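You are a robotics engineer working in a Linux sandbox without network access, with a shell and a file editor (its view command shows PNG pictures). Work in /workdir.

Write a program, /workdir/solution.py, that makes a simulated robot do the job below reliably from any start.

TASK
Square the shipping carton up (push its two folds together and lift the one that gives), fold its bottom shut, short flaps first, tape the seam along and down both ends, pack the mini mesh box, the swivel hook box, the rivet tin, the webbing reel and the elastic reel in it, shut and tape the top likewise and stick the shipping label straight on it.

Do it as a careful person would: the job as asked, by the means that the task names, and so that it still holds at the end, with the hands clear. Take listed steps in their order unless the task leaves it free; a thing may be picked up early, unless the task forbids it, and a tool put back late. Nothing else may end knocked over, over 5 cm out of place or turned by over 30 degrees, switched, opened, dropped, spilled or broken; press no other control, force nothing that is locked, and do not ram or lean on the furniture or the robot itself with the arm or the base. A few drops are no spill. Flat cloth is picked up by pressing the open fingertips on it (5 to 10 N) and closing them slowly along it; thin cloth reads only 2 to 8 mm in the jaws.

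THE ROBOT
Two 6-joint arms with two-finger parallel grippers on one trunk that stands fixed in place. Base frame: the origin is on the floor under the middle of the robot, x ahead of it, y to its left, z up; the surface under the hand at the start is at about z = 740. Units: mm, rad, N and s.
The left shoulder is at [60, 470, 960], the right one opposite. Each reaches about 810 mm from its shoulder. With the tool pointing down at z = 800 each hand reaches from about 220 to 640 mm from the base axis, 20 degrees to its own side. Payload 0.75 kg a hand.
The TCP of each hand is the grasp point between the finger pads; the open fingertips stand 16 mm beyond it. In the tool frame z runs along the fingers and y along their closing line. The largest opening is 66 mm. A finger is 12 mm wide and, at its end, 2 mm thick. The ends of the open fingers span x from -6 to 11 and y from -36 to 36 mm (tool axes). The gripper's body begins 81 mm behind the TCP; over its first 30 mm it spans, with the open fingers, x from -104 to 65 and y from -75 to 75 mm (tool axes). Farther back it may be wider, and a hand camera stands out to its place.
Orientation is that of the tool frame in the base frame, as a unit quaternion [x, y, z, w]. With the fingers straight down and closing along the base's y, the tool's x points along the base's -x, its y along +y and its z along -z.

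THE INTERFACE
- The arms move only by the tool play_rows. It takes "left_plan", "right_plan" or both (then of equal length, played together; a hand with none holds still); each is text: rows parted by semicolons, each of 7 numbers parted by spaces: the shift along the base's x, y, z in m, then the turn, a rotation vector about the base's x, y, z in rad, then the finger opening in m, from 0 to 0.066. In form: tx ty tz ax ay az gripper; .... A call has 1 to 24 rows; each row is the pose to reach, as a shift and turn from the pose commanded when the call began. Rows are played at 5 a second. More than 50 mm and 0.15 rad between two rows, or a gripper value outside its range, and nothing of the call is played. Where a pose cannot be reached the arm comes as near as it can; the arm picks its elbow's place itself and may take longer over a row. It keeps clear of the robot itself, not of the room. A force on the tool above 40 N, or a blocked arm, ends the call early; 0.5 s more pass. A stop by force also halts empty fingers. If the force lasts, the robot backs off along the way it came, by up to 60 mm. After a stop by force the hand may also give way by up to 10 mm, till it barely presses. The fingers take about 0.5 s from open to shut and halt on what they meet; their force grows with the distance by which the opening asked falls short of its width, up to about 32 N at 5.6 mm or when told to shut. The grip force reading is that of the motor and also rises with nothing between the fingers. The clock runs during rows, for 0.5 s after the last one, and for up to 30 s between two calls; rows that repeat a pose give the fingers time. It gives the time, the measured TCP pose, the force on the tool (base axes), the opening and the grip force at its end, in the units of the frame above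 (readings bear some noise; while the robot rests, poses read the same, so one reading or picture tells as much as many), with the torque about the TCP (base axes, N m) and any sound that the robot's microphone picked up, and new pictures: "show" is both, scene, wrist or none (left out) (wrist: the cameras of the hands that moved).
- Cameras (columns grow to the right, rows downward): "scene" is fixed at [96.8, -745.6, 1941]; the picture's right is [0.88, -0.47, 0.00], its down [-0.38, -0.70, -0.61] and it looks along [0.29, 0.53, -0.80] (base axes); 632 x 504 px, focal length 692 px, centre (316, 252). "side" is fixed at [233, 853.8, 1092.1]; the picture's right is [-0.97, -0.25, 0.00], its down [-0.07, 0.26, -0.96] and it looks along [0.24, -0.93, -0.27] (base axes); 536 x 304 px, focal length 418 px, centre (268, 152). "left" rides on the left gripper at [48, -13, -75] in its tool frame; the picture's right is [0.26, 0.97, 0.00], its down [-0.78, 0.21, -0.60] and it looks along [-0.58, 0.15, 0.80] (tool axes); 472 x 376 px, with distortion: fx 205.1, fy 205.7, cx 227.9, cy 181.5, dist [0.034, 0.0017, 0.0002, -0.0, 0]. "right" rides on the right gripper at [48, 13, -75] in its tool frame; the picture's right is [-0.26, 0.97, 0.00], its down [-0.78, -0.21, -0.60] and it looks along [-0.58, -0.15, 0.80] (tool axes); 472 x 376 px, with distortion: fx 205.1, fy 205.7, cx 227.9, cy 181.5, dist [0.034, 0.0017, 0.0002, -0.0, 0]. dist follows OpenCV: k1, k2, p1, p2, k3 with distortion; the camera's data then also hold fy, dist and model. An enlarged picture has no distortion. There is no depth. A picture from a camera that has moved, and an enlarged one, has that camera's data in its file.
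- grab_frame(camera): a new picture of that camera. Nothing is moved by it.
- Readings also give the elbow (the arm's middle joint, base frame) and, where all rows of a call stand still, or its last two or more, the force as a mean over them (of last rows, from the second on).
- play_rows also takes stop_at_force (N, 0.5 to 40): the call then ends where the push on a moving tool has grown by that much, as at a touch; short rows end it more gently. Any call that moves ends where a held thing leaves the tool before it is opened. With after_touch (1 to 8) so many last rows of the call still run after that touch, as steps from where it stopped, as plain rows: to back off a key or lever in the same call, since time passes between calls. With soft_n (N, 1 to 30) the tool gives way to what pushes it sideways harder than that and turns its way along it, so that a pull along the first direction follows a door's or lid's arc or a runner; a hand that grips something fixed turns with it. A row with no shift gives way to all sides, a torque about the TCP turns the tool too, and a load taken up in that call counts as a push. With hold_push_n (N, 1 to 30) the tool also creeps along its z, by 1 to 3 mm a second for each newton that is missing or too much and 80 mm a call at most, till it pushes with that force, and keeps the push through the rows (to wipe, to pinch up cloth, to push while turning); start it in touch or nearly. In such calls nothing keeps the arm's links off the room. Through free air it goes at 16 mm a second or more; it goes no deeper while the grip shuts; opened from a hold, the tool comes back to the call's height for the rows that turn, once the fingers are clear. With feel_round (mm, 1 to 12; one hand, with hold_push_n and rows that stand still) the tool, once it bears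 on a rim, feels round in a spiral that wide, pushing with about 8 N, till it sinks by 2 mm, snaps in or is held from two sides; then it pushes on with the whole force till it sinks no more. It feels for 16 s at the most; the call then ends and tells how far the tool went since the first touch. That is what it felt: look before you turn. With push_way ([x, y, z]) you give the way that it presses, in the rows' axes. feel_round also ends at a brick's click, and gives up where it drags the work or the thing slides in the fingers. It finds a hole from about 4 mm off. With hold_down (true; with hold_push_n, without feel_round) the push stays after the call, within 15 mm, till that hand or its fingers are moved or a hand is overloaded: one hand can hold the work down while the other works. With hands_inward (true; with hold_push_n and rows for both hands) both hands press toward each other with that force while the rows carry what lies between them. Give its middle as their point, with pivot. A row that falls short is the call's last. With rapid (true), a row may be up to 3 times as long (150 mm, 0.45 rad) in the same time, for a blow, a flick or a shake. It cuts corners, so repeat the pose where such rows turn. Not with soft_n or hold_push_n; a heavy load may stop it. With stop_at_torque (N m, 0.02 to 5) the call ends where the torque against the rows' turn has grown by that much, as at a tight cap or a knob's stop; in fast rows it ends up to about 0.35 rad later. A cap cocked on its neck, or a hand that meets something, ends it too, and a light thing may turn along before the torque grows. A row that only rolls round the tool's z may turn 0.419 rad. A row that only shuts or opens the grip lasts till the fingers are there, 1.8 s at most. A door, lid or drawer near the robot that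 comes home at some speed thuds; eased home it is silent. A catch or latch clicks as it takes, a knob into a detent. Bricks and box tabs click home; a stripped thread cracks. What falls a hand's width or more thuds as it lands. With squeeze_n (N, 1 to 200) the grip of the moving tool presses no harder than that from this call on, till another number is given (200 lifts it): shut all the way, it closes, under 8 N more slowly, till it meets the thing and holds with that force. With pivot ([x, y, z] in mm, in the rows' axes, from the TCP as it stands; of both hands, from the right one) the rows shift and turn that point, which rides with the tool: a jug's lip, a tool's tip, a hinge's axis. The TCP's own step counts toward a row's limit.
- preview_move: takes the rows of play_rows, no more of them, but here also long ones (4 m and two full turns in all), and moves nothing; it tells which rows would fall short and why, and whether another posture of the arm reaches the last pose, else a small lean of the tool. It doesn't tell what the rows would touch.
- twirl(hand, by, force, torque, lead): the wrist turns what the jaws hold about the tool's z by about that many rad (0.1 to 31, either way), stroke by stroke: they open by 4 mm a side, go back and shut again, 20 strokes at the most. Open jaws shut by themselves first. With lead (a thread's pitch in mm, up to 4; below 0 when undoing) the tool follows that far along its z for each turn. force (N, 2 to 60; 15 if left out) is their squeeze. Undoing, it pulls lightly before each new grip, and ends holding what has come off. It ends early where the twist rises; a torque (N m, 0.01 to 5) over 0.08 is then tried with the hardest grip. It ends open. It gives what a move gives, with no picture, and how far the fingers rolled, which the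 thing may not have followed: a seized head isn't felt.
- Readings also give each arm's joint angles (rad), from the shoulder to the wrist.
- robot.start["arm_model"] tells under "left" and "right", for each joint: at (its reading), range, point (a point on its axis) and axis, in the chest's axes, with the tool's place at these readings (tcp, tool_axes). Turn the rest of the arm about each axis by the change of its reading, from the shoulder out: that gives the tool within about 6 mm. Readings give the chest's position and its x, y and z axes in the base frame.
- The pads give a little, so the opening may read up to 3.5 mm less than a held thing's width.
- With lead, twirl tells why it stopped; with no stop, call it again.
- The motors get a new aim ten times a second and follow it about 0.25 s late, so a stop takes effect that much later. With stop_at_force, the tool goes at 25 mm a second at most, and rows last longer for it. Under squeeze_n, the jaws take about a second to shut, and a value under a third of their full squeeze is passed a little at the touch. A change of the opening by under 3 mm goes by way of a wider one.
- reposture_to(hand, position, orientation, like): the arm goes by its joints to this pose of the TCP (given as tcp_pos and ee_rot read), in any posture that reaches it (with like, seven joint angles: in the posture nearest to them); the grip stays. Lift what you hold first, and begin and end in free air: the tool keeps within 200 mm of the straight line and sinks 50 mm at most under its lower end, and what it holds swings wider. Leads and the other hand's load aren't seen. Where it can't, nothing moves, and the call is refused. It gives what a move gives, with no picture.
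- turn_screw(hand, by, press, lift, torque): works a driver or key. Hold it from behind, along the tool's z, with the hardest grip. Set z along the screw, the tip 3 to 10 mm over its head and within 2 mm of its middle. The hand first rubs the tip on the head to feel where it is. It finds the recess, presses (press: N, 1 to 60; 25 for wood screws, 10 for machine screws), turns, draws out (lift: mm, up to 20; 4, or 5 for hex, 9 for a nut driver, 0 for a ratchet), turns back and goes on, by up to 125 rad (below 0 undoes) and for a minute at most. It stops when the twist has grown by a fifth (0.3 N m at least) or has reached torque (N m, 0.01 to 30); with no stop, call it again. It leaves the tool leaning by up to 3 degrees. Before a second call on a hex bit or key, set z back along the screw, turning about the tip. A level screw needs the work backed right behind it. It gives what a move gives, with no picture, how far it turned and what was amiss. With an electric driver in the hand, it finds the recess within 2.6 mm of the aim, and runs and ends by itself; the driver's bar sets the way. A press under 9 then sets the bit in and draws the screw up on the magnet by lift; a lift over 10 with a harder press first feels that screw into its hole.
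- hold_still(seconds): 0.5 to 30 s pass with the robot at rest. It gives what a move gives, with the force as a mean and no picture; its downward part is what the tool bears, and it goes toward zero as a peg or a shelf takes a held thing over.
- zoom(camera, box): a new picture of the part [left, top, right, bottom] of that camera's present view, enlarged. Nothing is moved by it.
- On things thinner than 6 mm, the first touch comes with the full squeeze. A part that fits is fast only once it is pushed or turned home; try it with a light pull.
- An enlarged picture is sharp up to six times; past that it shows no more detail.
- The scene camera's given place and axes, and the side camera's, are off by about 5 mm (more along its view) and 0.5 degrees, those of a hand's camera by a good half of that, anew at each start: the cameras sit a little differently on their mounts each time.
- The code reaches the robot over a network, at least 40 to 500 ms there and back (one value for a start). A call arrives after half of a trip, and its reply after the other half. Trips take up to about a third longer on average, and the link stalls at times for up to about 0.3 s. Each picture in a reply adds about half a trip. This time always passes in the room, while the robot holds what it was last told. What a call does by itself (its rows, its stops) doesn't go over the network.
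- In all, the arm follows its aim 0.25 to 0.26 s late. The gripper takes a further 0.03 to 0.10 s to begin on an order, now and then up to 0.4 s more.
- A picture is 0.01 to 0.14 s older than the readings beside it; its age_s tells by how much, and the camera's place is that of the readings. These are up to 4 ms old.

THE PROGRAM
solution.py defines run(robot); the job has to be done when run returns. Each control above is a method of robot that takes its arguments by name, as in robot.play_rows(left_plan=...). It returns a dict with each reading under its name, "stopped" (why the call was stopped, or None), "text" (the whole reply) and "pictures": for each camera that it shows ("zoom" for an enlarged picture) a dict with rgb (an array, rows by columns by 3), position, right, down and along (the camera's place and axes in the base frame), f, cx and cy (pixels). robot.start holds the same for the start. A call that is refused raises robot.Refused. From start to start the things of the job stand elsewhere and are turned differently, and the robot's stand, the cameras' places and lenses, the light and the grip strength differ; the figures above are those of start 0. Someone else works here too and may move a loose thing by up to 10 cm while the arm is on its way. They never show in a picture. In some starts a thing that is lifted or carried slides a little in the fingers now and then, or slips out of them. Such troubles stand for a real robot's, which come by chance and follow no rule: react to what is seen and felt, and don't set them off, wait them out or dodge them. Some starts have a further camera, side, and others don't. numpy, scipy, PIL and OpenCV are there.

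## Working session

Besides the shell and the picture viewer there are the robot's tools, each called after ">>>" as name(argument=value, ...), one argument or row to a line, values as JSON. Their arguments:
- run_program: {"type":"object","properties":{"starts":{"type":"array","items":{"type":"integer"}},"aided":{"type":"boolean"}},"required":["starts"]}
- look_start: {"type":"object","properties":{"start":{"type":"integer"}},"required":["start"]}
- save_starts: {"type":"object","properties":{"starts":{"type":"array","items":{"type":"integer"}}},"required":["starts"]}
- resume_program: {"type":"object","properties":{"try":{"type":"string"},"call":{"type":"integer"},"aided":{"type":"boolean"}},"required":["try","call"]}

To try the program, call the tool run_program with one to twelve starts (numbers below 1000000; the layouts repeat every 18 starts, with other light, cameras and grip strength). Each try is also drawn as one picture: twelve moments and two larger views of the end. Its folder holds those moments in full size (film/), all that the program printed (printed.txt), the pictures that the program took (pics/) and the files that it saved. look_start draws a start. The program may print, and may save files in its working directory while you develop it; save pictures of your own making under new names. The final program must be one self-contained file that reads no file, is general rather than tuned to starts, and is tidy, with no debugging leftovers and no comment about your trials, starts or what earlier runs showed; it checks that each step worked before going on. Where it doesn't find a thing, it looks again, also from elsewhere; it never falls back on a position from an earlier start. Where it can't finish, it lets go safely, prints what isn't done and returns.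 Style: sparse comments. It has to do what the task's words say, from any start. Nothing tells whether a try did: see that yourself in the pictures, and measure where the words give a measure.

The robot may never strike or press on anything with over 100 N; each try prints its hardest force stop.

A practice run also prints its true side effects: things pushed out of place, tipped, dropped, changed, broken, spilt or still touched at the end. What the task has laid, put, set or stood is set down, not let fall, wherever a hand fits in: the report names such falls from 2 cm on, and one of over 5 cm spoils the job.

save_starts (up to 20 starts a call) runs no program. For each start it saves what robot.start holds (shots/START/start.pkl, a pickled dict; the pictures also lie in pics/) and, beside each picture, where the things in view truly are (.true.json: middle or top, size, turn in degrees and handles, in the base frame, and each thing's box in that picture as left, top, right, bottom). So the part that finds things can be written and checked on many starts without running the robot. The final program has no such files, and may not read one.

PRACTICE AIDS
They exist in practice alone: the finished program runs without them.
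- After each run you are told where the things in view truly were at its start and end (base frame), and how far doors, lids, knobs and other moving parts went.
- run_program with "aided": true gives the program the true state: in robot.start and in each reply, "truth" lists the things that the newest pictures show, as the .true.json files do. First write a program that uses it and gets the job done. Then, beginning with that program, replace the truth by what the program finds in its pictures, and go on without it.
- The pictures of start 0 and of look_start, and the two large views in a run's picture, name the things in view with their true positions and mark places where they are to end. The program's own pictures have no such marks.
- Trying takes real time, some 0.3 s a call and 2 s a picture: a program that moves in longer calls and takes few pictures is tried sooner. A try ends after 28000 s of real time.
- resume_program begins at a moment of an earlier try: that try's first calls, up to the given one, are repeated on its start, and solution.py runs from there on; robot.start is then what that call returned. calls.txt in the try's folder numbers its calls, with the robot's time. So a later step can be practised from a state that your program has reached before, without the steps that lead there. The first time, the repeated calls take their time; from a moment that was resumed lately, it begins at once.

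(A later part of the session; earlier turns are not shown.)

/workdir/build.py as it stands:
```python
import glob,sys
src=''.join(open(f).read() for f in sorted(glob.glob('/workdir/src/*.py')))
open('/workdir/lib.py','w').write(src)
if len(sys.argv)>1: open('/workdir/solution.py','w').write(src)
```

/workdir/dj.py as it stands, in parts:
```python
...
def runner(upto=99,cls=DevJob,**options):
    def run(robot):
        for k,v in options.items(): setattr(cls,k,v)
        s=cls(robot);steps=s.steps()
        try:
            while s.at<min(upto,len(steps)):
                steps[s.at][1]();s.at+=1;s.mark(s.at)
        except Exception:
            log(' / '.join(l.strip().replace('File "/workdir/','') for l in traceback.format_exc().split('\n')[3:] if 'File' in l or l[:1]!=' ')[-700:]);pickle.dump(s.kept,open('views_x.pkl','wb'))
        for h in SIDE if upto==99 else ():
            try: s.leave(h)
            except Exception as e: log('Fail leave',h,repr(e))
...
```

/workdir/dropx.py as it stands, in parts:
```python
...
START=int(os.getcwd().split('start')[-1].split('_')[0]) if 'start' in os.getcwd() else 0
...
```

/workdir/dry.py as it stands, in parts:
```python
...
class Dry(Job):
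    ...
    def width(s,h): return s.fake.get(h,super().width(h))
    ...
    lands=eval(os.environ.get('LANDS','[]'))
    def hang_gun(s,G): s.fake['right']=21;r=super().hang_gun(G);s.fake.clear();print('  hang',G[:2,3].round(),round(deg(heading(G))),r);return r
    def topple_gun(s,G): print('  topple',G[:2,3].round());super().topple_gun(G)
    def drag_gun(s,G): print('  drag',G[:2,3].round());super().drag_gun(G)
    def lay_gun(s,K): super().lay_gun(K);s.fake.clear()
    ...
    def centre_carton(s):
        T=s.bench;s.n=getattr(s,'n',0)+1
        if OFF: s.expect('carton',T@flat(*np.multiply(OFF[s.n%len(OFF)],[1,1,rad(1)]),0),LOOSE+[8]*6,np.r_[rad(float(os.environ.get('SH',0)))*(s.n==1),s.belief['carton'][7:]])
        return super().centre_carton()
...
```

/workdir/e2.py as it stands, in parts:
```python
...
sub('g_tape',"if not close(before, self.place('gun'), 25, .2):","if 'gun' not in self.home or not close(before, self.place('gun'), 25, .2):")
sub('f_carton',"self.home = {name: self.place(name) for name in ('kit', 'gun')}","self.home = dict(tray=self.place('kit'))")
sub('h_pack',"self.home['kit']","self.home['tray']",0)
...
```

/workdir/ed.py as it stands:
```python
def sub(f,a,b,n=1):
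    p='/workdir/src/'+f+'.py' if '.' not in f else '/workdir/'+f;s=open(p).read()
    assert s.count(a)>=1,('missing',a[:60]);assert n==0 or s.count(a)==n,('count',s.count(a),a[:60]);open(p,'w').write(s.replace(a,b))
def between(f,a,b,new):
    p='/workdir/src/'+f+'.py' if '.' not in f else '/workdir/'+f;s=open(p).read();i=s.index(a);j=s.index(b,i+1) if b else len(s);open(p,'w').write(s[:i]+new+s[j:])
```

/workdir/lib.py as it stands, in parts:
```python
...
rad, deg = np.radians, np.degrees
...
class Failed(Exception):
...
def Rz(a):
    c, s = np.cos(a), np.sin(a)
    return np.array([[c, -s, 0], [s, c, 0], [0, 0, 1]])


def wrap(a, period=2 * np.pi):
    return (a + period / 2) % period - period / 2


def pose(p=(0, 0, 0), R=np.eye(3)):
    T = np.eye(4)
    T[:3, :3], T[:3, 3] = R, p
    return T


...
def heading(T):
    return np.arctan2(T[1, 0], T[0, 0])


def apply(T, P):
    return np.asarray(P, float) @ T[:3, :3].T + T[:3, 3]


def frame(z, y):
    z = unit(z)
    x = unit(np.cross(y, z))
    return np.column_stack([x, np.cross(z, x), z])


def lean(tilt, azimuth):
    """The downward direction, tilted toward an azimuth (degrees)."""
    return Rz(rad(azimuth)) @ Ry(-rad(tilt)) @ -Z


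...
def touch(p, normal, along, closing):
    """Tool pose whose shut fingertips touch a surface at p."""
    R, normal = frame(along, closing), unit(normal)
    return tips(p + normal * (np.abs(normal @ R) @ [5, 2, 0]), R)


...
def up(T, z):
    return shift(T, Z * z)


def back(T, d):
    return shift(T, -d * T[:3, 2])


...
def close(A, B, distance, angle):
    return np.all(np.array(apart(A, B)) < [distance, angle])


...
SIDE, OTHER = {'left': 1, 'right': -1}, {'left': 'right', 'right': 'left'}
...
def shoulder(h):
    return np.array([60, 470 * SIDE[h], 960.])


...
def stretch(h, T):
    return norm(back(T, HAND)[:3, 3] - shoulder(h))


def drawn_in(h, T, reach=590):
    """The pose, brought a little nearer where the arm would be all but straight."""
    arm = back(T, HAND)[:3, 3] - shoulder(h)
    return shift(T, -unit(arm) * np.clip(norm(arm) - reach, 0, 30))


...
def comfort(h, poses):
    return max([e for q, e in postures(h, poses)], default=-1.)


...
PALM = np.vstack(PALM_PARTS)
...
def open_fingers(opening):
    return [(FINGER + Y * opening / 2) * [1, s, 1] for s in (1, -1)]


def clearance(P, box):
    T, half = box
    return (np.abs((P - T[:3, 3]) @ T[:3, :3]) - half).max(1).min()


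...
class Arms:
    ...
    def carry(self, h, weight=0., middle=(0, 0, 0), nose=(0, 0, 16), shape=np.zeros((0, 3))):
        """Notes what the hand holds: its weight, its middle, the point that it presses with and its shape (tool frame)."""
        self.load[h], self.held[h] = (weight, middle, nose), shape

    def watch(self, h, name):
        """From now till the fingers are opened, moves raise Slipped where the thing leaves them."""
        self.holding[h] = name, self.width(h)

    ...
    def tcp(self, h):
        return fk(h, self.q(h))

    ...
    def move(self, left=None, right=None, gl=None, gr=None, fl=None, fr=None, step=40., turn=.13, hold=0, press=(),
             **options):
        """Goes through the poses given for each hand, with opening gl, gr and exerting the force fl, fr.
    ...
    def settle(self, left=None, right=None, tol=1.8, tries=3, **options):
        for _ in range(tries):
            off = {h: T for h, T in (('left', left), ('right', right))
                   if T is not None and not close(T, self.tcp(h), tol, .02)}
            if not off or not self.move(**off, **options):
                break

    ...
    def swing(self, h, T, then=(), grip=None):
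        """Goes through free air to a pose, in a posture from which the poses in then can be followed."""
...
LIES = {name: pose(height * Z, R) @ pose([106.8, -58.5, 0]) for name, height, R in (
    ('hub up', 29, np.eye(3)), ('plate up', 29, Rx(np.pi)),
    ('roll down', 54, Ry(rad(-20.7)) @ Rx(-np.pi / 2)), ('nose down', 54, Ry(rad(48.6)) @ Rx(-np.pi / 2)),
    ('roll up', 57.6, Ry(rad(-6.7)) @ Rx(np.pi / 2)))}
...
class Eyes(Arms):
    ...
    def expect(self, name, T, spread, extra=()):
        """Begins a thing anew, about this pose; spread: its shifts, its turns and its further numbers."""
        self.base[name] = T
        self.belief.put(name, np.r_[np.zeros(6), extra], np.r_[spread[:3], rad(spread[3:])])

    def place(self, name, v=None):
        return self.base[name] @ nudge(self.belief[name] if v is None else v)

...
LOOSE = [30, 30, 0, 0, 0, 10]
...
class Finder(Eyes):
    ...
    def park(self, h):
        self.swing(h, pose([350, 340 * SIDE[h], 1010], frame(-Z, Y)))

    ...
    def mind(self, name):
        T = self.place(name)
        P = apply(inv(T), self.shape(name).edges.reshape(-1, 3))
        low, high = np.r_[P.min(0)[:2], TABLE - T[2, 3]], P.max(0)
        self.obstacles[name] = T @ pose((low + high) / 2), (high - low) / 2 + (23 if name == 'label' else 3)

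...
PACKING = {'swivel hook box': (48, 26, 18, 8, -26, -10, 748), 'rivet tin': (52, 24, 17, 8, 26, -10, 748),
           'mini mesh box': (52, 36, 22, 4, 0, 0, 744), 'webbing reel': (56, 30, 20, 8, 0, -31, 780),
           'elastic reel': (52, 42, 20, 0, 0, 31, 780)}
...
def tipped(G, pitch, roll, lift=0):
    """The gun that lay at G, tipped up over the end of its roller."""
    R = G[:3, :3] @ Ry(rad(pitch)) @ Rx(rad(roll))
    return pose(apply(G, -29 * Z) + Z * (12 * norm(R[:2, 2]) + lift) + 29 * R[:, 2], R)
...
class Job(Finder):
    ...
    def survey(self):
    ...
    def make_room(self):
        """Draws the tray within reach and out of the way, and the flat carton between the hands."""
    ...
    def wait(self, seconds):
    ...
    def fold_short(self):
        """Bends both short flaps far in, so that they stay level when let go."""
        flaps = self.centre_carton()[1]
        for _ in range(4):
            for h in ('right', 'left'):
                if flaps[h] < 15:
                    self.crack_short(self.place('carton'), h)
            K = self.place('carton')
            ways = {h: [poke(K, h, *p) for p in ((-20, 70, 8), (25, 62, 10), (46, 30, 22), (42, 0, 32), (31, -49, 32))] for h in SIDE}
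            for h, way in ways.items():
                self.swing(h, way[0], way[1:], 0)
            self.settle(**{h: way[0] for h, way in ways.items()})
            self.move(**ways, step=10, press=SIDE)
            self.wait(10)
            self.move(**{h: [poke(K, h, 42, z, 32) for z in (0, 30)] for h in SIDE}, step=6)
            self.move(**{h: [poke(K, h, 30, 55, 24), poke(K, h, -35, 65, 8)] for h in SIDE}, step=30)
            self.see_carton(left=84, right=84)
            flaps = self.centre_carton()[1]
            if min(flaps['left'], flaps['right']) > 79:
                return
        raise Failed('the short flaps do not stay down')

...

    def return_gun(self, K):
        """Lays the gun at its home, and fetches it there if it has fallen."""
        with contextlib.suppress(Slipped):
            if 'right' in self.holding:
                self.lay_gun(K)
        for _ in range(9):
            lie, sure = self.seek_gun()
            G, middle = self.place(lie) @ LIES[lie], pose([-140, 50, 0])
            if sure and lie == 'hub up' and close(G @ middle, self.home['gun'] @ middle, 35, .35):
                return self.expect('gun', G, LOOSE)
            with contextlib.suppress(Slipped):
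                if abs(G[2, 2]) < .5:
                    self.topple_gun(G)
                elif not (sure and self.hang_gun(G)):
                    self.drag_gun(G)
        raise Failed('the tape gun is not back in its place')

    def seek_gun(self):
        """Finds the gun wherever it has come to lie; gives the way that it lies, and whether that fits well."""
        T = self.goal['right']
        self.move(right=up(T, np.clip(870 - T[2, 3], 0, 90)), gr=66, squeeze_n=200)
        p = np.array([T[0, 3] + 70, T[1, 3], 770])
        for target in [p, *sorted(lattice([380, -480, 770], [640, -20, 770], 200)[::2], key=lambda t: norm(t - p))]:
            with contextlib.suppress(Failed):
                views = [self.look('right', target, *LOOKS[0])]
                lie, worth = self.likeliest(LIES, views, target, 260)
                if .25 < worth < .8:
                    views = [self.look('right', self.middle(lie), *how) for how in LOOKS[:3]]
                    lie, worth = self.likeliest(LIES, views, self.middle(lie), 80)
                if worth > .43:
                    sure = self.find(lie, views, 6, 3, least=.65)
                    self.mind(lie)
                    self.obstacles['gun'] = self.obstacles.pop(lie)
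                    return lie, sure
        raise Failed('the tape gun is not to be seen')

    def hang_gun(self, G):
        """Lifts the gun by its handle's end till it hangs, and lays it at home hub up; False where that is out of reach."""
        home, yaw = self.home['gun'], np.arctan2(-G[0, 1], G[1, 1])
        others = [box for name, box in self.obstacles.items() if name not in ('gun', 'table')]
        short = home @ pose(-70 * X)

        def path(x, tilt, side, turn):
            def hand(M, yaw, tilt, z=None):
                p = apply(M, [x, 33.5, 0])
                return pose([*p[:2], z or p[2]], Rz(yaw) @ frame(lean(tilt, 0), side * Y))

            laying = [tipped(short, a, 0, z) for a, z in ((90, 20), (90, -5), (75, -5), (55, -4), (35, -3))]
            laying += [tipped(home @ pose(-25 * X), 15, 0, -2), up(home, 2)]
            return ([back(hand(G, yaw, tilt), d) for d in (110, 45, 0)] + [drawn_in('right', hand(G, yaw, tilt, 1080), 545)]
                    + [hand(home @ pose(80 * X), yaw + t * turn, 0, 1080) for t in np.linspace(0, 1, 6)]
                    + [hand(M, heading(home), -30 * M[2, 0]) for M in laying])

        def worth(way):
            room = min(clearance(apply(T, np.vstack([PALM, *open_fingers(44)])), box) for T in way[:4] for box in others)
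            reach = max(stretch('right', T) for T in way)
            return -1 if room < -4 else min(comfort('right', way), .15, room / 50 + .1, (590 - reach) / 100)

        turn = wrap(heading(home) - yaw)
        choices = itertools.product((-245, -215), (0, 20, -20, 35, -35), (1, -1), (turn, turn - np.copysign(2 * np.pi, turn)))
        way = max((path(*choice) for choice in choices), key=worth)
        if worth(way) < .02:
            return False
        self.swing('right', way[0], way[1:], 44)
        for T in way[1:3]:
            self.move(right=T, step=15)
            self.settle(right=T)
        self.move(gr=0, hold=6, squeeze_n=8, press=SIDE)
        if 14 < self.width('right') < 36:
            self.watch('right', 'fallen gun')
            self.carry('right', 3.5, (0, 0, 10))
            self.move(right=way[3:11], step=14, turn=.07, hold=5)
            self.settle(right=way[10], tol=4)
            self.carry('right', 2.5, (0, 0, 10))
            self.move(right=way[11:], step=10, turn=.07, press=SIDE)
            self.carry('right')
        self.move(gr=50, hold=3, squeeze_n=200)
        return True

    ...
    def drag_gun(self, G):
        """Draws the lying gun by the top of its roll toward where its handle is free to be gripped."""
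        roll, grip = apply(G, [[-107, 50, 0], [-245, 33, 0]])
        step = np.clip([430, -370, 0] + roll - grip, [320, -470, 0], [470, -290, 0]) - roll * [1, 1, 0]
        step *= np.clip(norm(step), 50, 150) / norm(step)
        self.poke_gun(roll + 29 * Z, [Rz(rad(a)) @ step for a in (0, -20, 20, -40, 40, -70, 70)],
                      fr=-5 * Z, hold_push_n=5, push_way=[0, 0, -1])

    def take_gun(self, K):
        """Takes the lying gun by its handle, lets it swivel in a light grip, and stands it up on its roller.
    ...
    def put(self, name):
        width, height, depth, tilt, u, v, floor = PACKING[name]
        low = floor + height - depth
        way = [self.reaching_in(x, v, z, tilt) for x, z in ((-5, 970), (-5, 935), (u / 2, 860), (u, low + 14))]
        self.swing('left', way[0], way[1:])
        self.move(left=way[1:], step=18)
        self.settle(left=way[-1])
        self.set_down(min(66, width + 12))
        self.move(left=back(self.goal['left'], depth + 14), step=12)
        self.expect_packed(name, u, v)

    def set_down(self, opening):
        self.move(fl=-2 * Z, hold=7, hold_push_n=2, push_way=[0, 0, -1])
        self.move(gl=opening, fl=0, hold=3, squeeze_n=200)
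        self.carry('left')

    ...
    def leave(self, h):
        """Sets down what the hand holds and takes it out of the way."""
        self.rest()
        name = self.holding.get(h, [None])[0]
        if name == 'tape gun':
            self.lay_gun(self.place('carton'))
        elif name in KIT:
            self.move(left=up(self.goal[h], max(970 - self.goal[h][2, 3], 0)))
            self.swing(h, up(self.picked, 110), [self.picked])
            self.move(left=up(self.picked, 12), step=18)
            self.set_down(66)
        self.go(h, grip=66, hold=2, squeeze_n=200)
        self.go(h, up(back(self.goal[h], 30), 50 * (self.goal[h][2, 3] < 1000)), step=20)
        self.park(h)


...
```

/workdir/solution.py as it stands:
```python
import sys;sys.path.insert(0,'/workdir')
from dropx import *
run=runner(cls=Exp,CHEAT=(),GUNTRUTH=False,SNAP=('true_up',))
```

```bash
cd /workdir && cp -r src src_100
cat > e1.py <<'E'
from ed import *
between('g_tape','    def return_gun','    def seek_gun','''    def return_gun(self, K):
        """Lays the gun at its home, and fetches it there if it has fallen."""
        with contextlib.suppress(Slipped):
            if 'right' in self.holding:
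                self.lay_gun(K)
        for _ in range(9):
            lie, sure = self.seek_gun()
            G, middle = self.place(lie) @ LIES[lie], pose([-140, 50, 0])
            if lie == 'hub up':
                self.expect('gun', G, LOOSE)
                if sure and close(G @ middle, self.home['gun'] @ middle, 35, .35):
                    return
            with contextlib.suppress(Failed):
                if abs(G[2, 2]) < .5:
                    self.topple_gun(G)
                elif not (sure and self.hang_gun(G)):
                    self.drag_gun(G)
        raise Failed('the tape gun is not back in its place')

''')
between('g_tape','    def hang_gun','    def topple_gun','''    def hang_gun(self, G):
        """Lifts the gun by its handle's end till it hangs, and lays it at home hub up; False where that is out of reach."""
        home, yaw = self.home['gun'], np.arctan2(-G[0, 1], G[1, 1])
        others = [box for name, box in self.obstacles.items() if name not in ('gun', 'table')]
        laying = [(tipped(home @ pose(-short * X), pitch, 0, z), tilt) for short, pitch, z, tilt in (
            (30, 60, 28, 30), (70, 55, -2, 33), (65, 40, -3, 25), (45, 20, -2, 12), (0, 0, 2, 0))]

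        def path(x, tilt, side, turn):
            def hand(M, yaw, tilt, z=None):
                p = apply(M, [x, 33.5, 0])
                return pose([*p[:2], z or p[2]], Rz(yaw) @ frame(lean(tilt, 0), side * Y))

            return ([back(hand(G, yaw, tilt), d) for d in (110, 45, 0)] + [drawn_in('right', hand(G, yaw, tilt, 1060), 545)]
                    + [hand(home @ pose(60 * X), yaw + t * turn, 0, 1030) for t in np.linspace(0, 1, 6)]
                    + [hand(M, heading(home), tilt) for M, tilt in laying])

        def worth(way):
            room = min(clearance(apply(T, np.vstack([PALM, *open_fingers(44)])), box) for T in way[:4] for box in others)
            reach = max(stretch('right', T) for T in way)
            return -1 if room < -4 else min(comfort('right', way), .15, room / 50 + .1, (590 - reach) / 100)

        turn = wrap(heading(home) - yaw)
        turns = turn, turn - np.copysign(2 * np.pi, turn)
        way = max((path(*how) for how in itertools.product((-245, -230), (0, 20, -20, 35, -35), (1, -1), turns)), key=worth)
        if worth(way) < .02:
            return False
        self.swing('right', way[0], way[1:], 44)
        for T in way[1:3]:
            self.move(right=T, step=15)
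            self.settle(right=T)
        self.move(gr=0, hold=6, squeeze_n=8, press=SIDE)
        if 14 < self.width('right') < 36:
            self.watch('right', 'fallen gun')
            self.carry('right', 3.5, (0, 0, 10))
            self.move(right=way[3:10], step=14, turn=.07, hold=5)
            self.move(gr=0, hold=4, squeeze_n=200)
            self.move(right=way[10], step=10, turn=.07)
            self.settle(right=way[10], tol=4)
            self.carry('right', 2.5, (0, 0, 10))
            self.move(right=way[11:], step=10, turn=.07, press=SIDE)
            self.carry('right')
        self.move(gr=50, hold=3, squeeze_n=200)
        return True

    def poke_gun(self, p, steps, push=0):
        """Takes the fingertips along the step that has the most room: from p, bearing down with push (N), or else through p."""
        def poking(p):
            azimuth = deg(np.arctan2(*(p - shoulder('right'))[1::-1]))
            return min((touch(p, Z, lean(tilt, azimuth), Rz(rad(azimuth)) @ Y) for tilt in range(10, 51, 2)),
                       key=lambda T: max(stretch('right', T), 560))

        def room(step):
            P = [p + t * step - 30 * Z for t in (.6, 1)]
            return min(55, *(clearance(P, self.obstacles[name]) for name in ('carton', 'label', 'platform')))

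        step = max(steps, key=room)
        way = [poking(p - .65 * step * (not push) + d) for d in (90 * Z, 25 * Z, 0, step / 2, step)]
        how = dict(fr=-push * Z, hold_push_n=push, push_way=[0, 0, -1]) if push else dict(press=SIDE)
        self.swing('right', way[0], way[1:], 0)
        self.move(right=way[1], step=15)
        self.settle(right=way[1], tol=4)
        self.move(right=way[2], step=8, hold=8, **how)
        self.move(right=[up(T, (self.goal['right'] - way[2])[2, 3]) for T in way[3:]], step=8, **how)
        self.move(right=up(self.tcp('right'), 50), fr=0)

''')
sub('g_tape',"""for a in (0, -20, 20, -40, 40, -70, 70)],
                      fr=-5 * Z, hold_push_n=5, push_way=[0, 0, -1])""","for a in (0, -20, 20, -40, 40, -70, 70)], 5)")
sub('f_carton',"""        flaps = self.centre_carton()[1]
        for _ in range(4):""","""        flaps = self.centre_carton()[1]
        for seconds, least in ((10, 81.5), (30, 81.5), (30, 80), (30, 78)):""")
sub('f_carton',"""            self.move(**ways, step=10, press=SIDE)
            self.wait(10)""","""            self.move(**ways, step=10, press=SIDE)
            self.wait(seconds)""")
sub('f_carton',"flaps['right']) > 79:","flaps['right']) > least:")
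sub('h_pack',"self.set_down(min(66, width + 12))","self.set_down()")
sub('h_pack',"def set_down(self, opening):","def set_down(self):")
sub('h_pack',"self.move(gl=opening, fl=0,","self.move(gl=66, fl=0,")
sub('h_pack',"self.set_down(66)","self.set_down()")
sub('h_pack',"depth + 14), step=12)","depth + 14), step=7)")
sub('h_pack',"""        width, height, depth, tilt, u, v, floor = PACKING[name]""","""        _, height, depth, tilt, u, v, floor = PACKING[name]""")
E
python3 e1.py && python3 build.py && sed -n 1,60p dry.py && for s in 0 4 7; do timeout 250 python3 dg.py $s "[('hub up',667,-151,144),('hub up',687,-130,87),('plate up',520,-296,176),('hub up',435,-263,-135),('roll down',543,-310,-107),('hub up',379,-628,32)]" 2>&1 | grep -v rplat | tail -22; done
```

```text
"""dry run of the job on an ideal robot with things at their true places: python3 dry.py starts..."""
import sys,os,pickle
os.environ['NOBUILD']='1';os.system('python3 /workdir/build.py')
import mock,lay
from lib import *
import lib,traceback
GUN={0: (421, -444, -5), 1: (441, -306, 10), 2: (414, -403, 16), 3: (433, -398, 6), 4: (423, -380, 0), 5: (489, -374, -19), 6: (425, -307, -5), 7: (469, -350, -5), 8: (401, -287, 28), 9: (434, -308, 16), 10: (356, -295, -18), 11: (410, -334, 19), 12: (410, -294, 0), 13: (433, -377, -5), 14: (440, -308, 21), 15: (407, -241, 2), 16: (455, -468, 19), 17: (366, -337, -26)}
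OFF=eval(os.environ.get('OFF','[]'))
if os.environ.get('BENCH'): x,y,a=eval(os.environ['BENCH']);lib.BOTTOM_UP[:]=flat(x,y,rad(a),924)
class Dry(Job):
    def sight_fingers(s,*a): pass
    def view(s,c,p=None): return None
    def locate(s,*a,**k): return True
    def width(s,h): return s.fake.get(h,super().width(h))
    fake={}
    def find(s,name,views,*a,**k):
        if name in s.first: s.expect(name,s.first.pop(name),LOOSE)
        s.mind(name);return True
    def take_gun(s,K): s.fake['right']=21;r=super().take_gun(K);print('  reach',round(s.near_reach(48)),end='');return r
    def likeliest(s,names,views,p,span):
        lie,x,y,a=s.lands.pop(0) if s.lands else ('hub up',*(s.home['gun']@inv(LIES['hub up']))[:2,3],deg(heading(s.home['gun'])))
        s.expect(lie,flat(x,y,rad(a)),LOOSE);return lie,1
    lands=eval(os.environ.get('LANDS','[]'))
    def hang_gun(s,G): s.fake['right']=21;r=super().hang_gun(G);s.fake.clear();print('  hang',G[:2,3].round(),round(deg(heading(G))),r);return r
    def topple_gun(s,G): print('  topple',G[:2,3].round());super().topple_gun(G)
    def drag_gun(s,G): print('  drag',G[:2,3].round());super().drag_gun(G)
    def lay_gun(s,K): super().lay_gun(K);s.fake.clear()
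    def transfer(s,n): s.fake['left']=PACKING[n][0];super().transfer(n);s.fake.clear()
    def see_label(s,L): super().see_label(L);return np.eye(4)
    def see_gun(s): return True
    def tape_spans(s): return True
    def contrast(s,v,P): return np.ones(len(P))
    def centre_carton(s):
        T=s.bench;s.n=getattr(s,'n',0)+1
        if OFF: s.expect('carton',T@flat(*np.multiply(OFF[s.n%len(OFF)],[1,1,rad(1)]),0),LOOSE+[8]*6,np.r_[rad(float(os.environ.get('SH',0)))*(s.n==1),s.belief['carton'][7:]])
        return super().centre_carton()
    def take_label(s,l): return super().take_label(l)
    def feel(s,poses,depth=7): super().feel(poses,depth);return {h:0 for h in poses}
ST={}
def warn(s,w):
    f=[x for x in traceback.extract_stack() if x.filename.endswith('lib.py') and x.name not in('go','move','clasp','settle','feel','play','roll')][-1]
    for h in SIDE:
        if w.get(h[0]+'st',0)>572 and f.name!='follow': ST[h[0],f.name,f.lineno]=max(ST.get((h[0],f.name,f.lineno),0),round(w[h[0]+'st']))
    w={k:v for k,v in w.items() if k[1:]!='st'}
    w={k:round(v) for k,v in w.items() if v<(-40 if 'low' in k else 14 if 'ease' not in k else 6)}
    if w:
        f=[x for x in traceback.extract_stack() if x.filename.endswith('lib.py') and x.name not in('go','move','clasp','settle','feel','play')]
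        print('  !',*['%s:%d'%(x.name,x.lineno) for x in f[-2:]],w,*[s.q[h].round(2).tolist() for h in SIDE if h[0]+'ease' in w])
mock.Mock.warn=warn;mock.TRUTH=[]
def dry(S,cls=Dry,only=None):
    T=lay.things(S);st=pickle.load(open(f'/workdir/shots/{S}/start.pkl','rb'));r=mock.Mock(st);b=cls(r);F=lambda t,z=TABLE:flat(*t['centre'][:2],rad(t['yaw']),z)
    g=GUN.get(S,list(GUN.values())[S%5])
    b.first={'kit':F(T['mini mesh box'])@pose([0,-90,0]),'flat carton':F(T['carton']),'label':F(T['label'],815)@pose(R=Rz(np.pi/2)),'gun':flat(*g[:2],rad(g[2]),769)@pose([141.5,-50.5,0])}
    for what,step in b.steps():
        try: step()
        except Failed as e: print(S,what,'FAILED',e,[x.lineno for x in traceback.extract_tb(e.__traceback__)]);break
    [b.leave(h) for h in SIDE];print('  stretch',ST);ST.clear()
    print(S,'t',round(r.t),'calls',r._n,'tray',(b.place('tray')-b.home['tray'])[:2,3].round() if 'tray' in b.base else '')
if __name__=='__main__':
    for S in sys.argv[1:]: dry(int(S))
  reach 535home [ 558. -507.] label [ 636. -415.]
('hub up', 667, -151, 144)
  hang [615. -41.] 144 False
  drag [615. -41.]
('hub up', 687, -130, 87)
  hang [751. -26.] 87 False
  drag [751. -26.]
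('plate up', 520, -296, 176)
  hang [ 409. -347.] 176 False
  drag [ 409. -347.]
('hub up', 435, -263, -135)
  hang [ 318. -297.] -135 False
  drag [ 318. -297.]
('roll down', 543, -310, -107)
  topple [ 520. -386.]
('hub up', 379, -628, 32)
  hang [ 501. -621.] 32 True
  reach 535home [ 564. -430.] label [ 657. -380.]
('hub up', 667, -151, 144)
  hang [615. -41.] 144 False
  drag [615. -41.]
('hub up', 687, -130, 87)
  hang [751. -26.] 87 False
  drag [751. -26.]
('plate up', 520, -296, 176)
  hang [ 409. -347.] 176 False
  drag [ 409. -347.]
('hub up', 435, -263, -135)
  hang [ 318. -297.] -135 False
  drag [ 318. -297.]
('roll down', 543, -310, -107)
  topple [ 520. -386.]
('hub up', 379, -628, 32)
  hang [ 501. -621.] 32 True
  reach 535home [ 606. -413.] label [ 716. -348.]
('hub up', 667, -151, 144)
  hang [615. -41.] 144 False
  drag [615. -41.]
('hub up', 687, -130, 87)
  hang [751. -26.] 87 False
  drag [751. -26.]
('plate up', 520, -296, 176)
  hang [ 409. -347.] 176 False
  drag [ 409. -347.]
('hub up', 435, -263, -135)
  hang [ 318. -297.] -135 False
  drag [ 318. -297.]
('roll down', 543, -310, -107)
  topple [ 520. -386.]
('hub up', 379, -628, 32)
  hang [ 501. -621.] 32 True
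```

```bash
cd /workdir && cat > gx.py <<'E'
from dropx import *
def run(robot):
    cls=Dropper;cls.CHEAT=();cls.GUNTRUTH=False;cls.SNAP=()
    s=cls(robot);rng=np.random.default_rng(START)
    s.survey();s.make_room();s.park('left')
    s.bench=BOTTOM_UP;s.expect('carton',s.bench,LOOSE+[8]*6,[0,*[np.pi/2]*4,0]);s.mind('carton');K=s.place('carton')
    for i in range(4):
        if s.last['clock']>950: break
        s.armed=('take_gun',int(rng.choice([3,4,4,5,5,5])),rng.uniform(.3,1));t=s.last['clock']
        try:
            with contextlib.suppress(Slipped): s.take_gun(K)
            s.return_gun(K);log('MARK 7 ok',round(s.last['clock']-t))
        except Exception as e:
            log('Fail',repr(e),[x.lineno for x in traceback.extract_tb(e.__traceback__)]);break
    pickle.dump(s.kept,open('views_x.pkl','wb'))
E
echo "from gx import *" > solution.py
```

```text
(no output)
```

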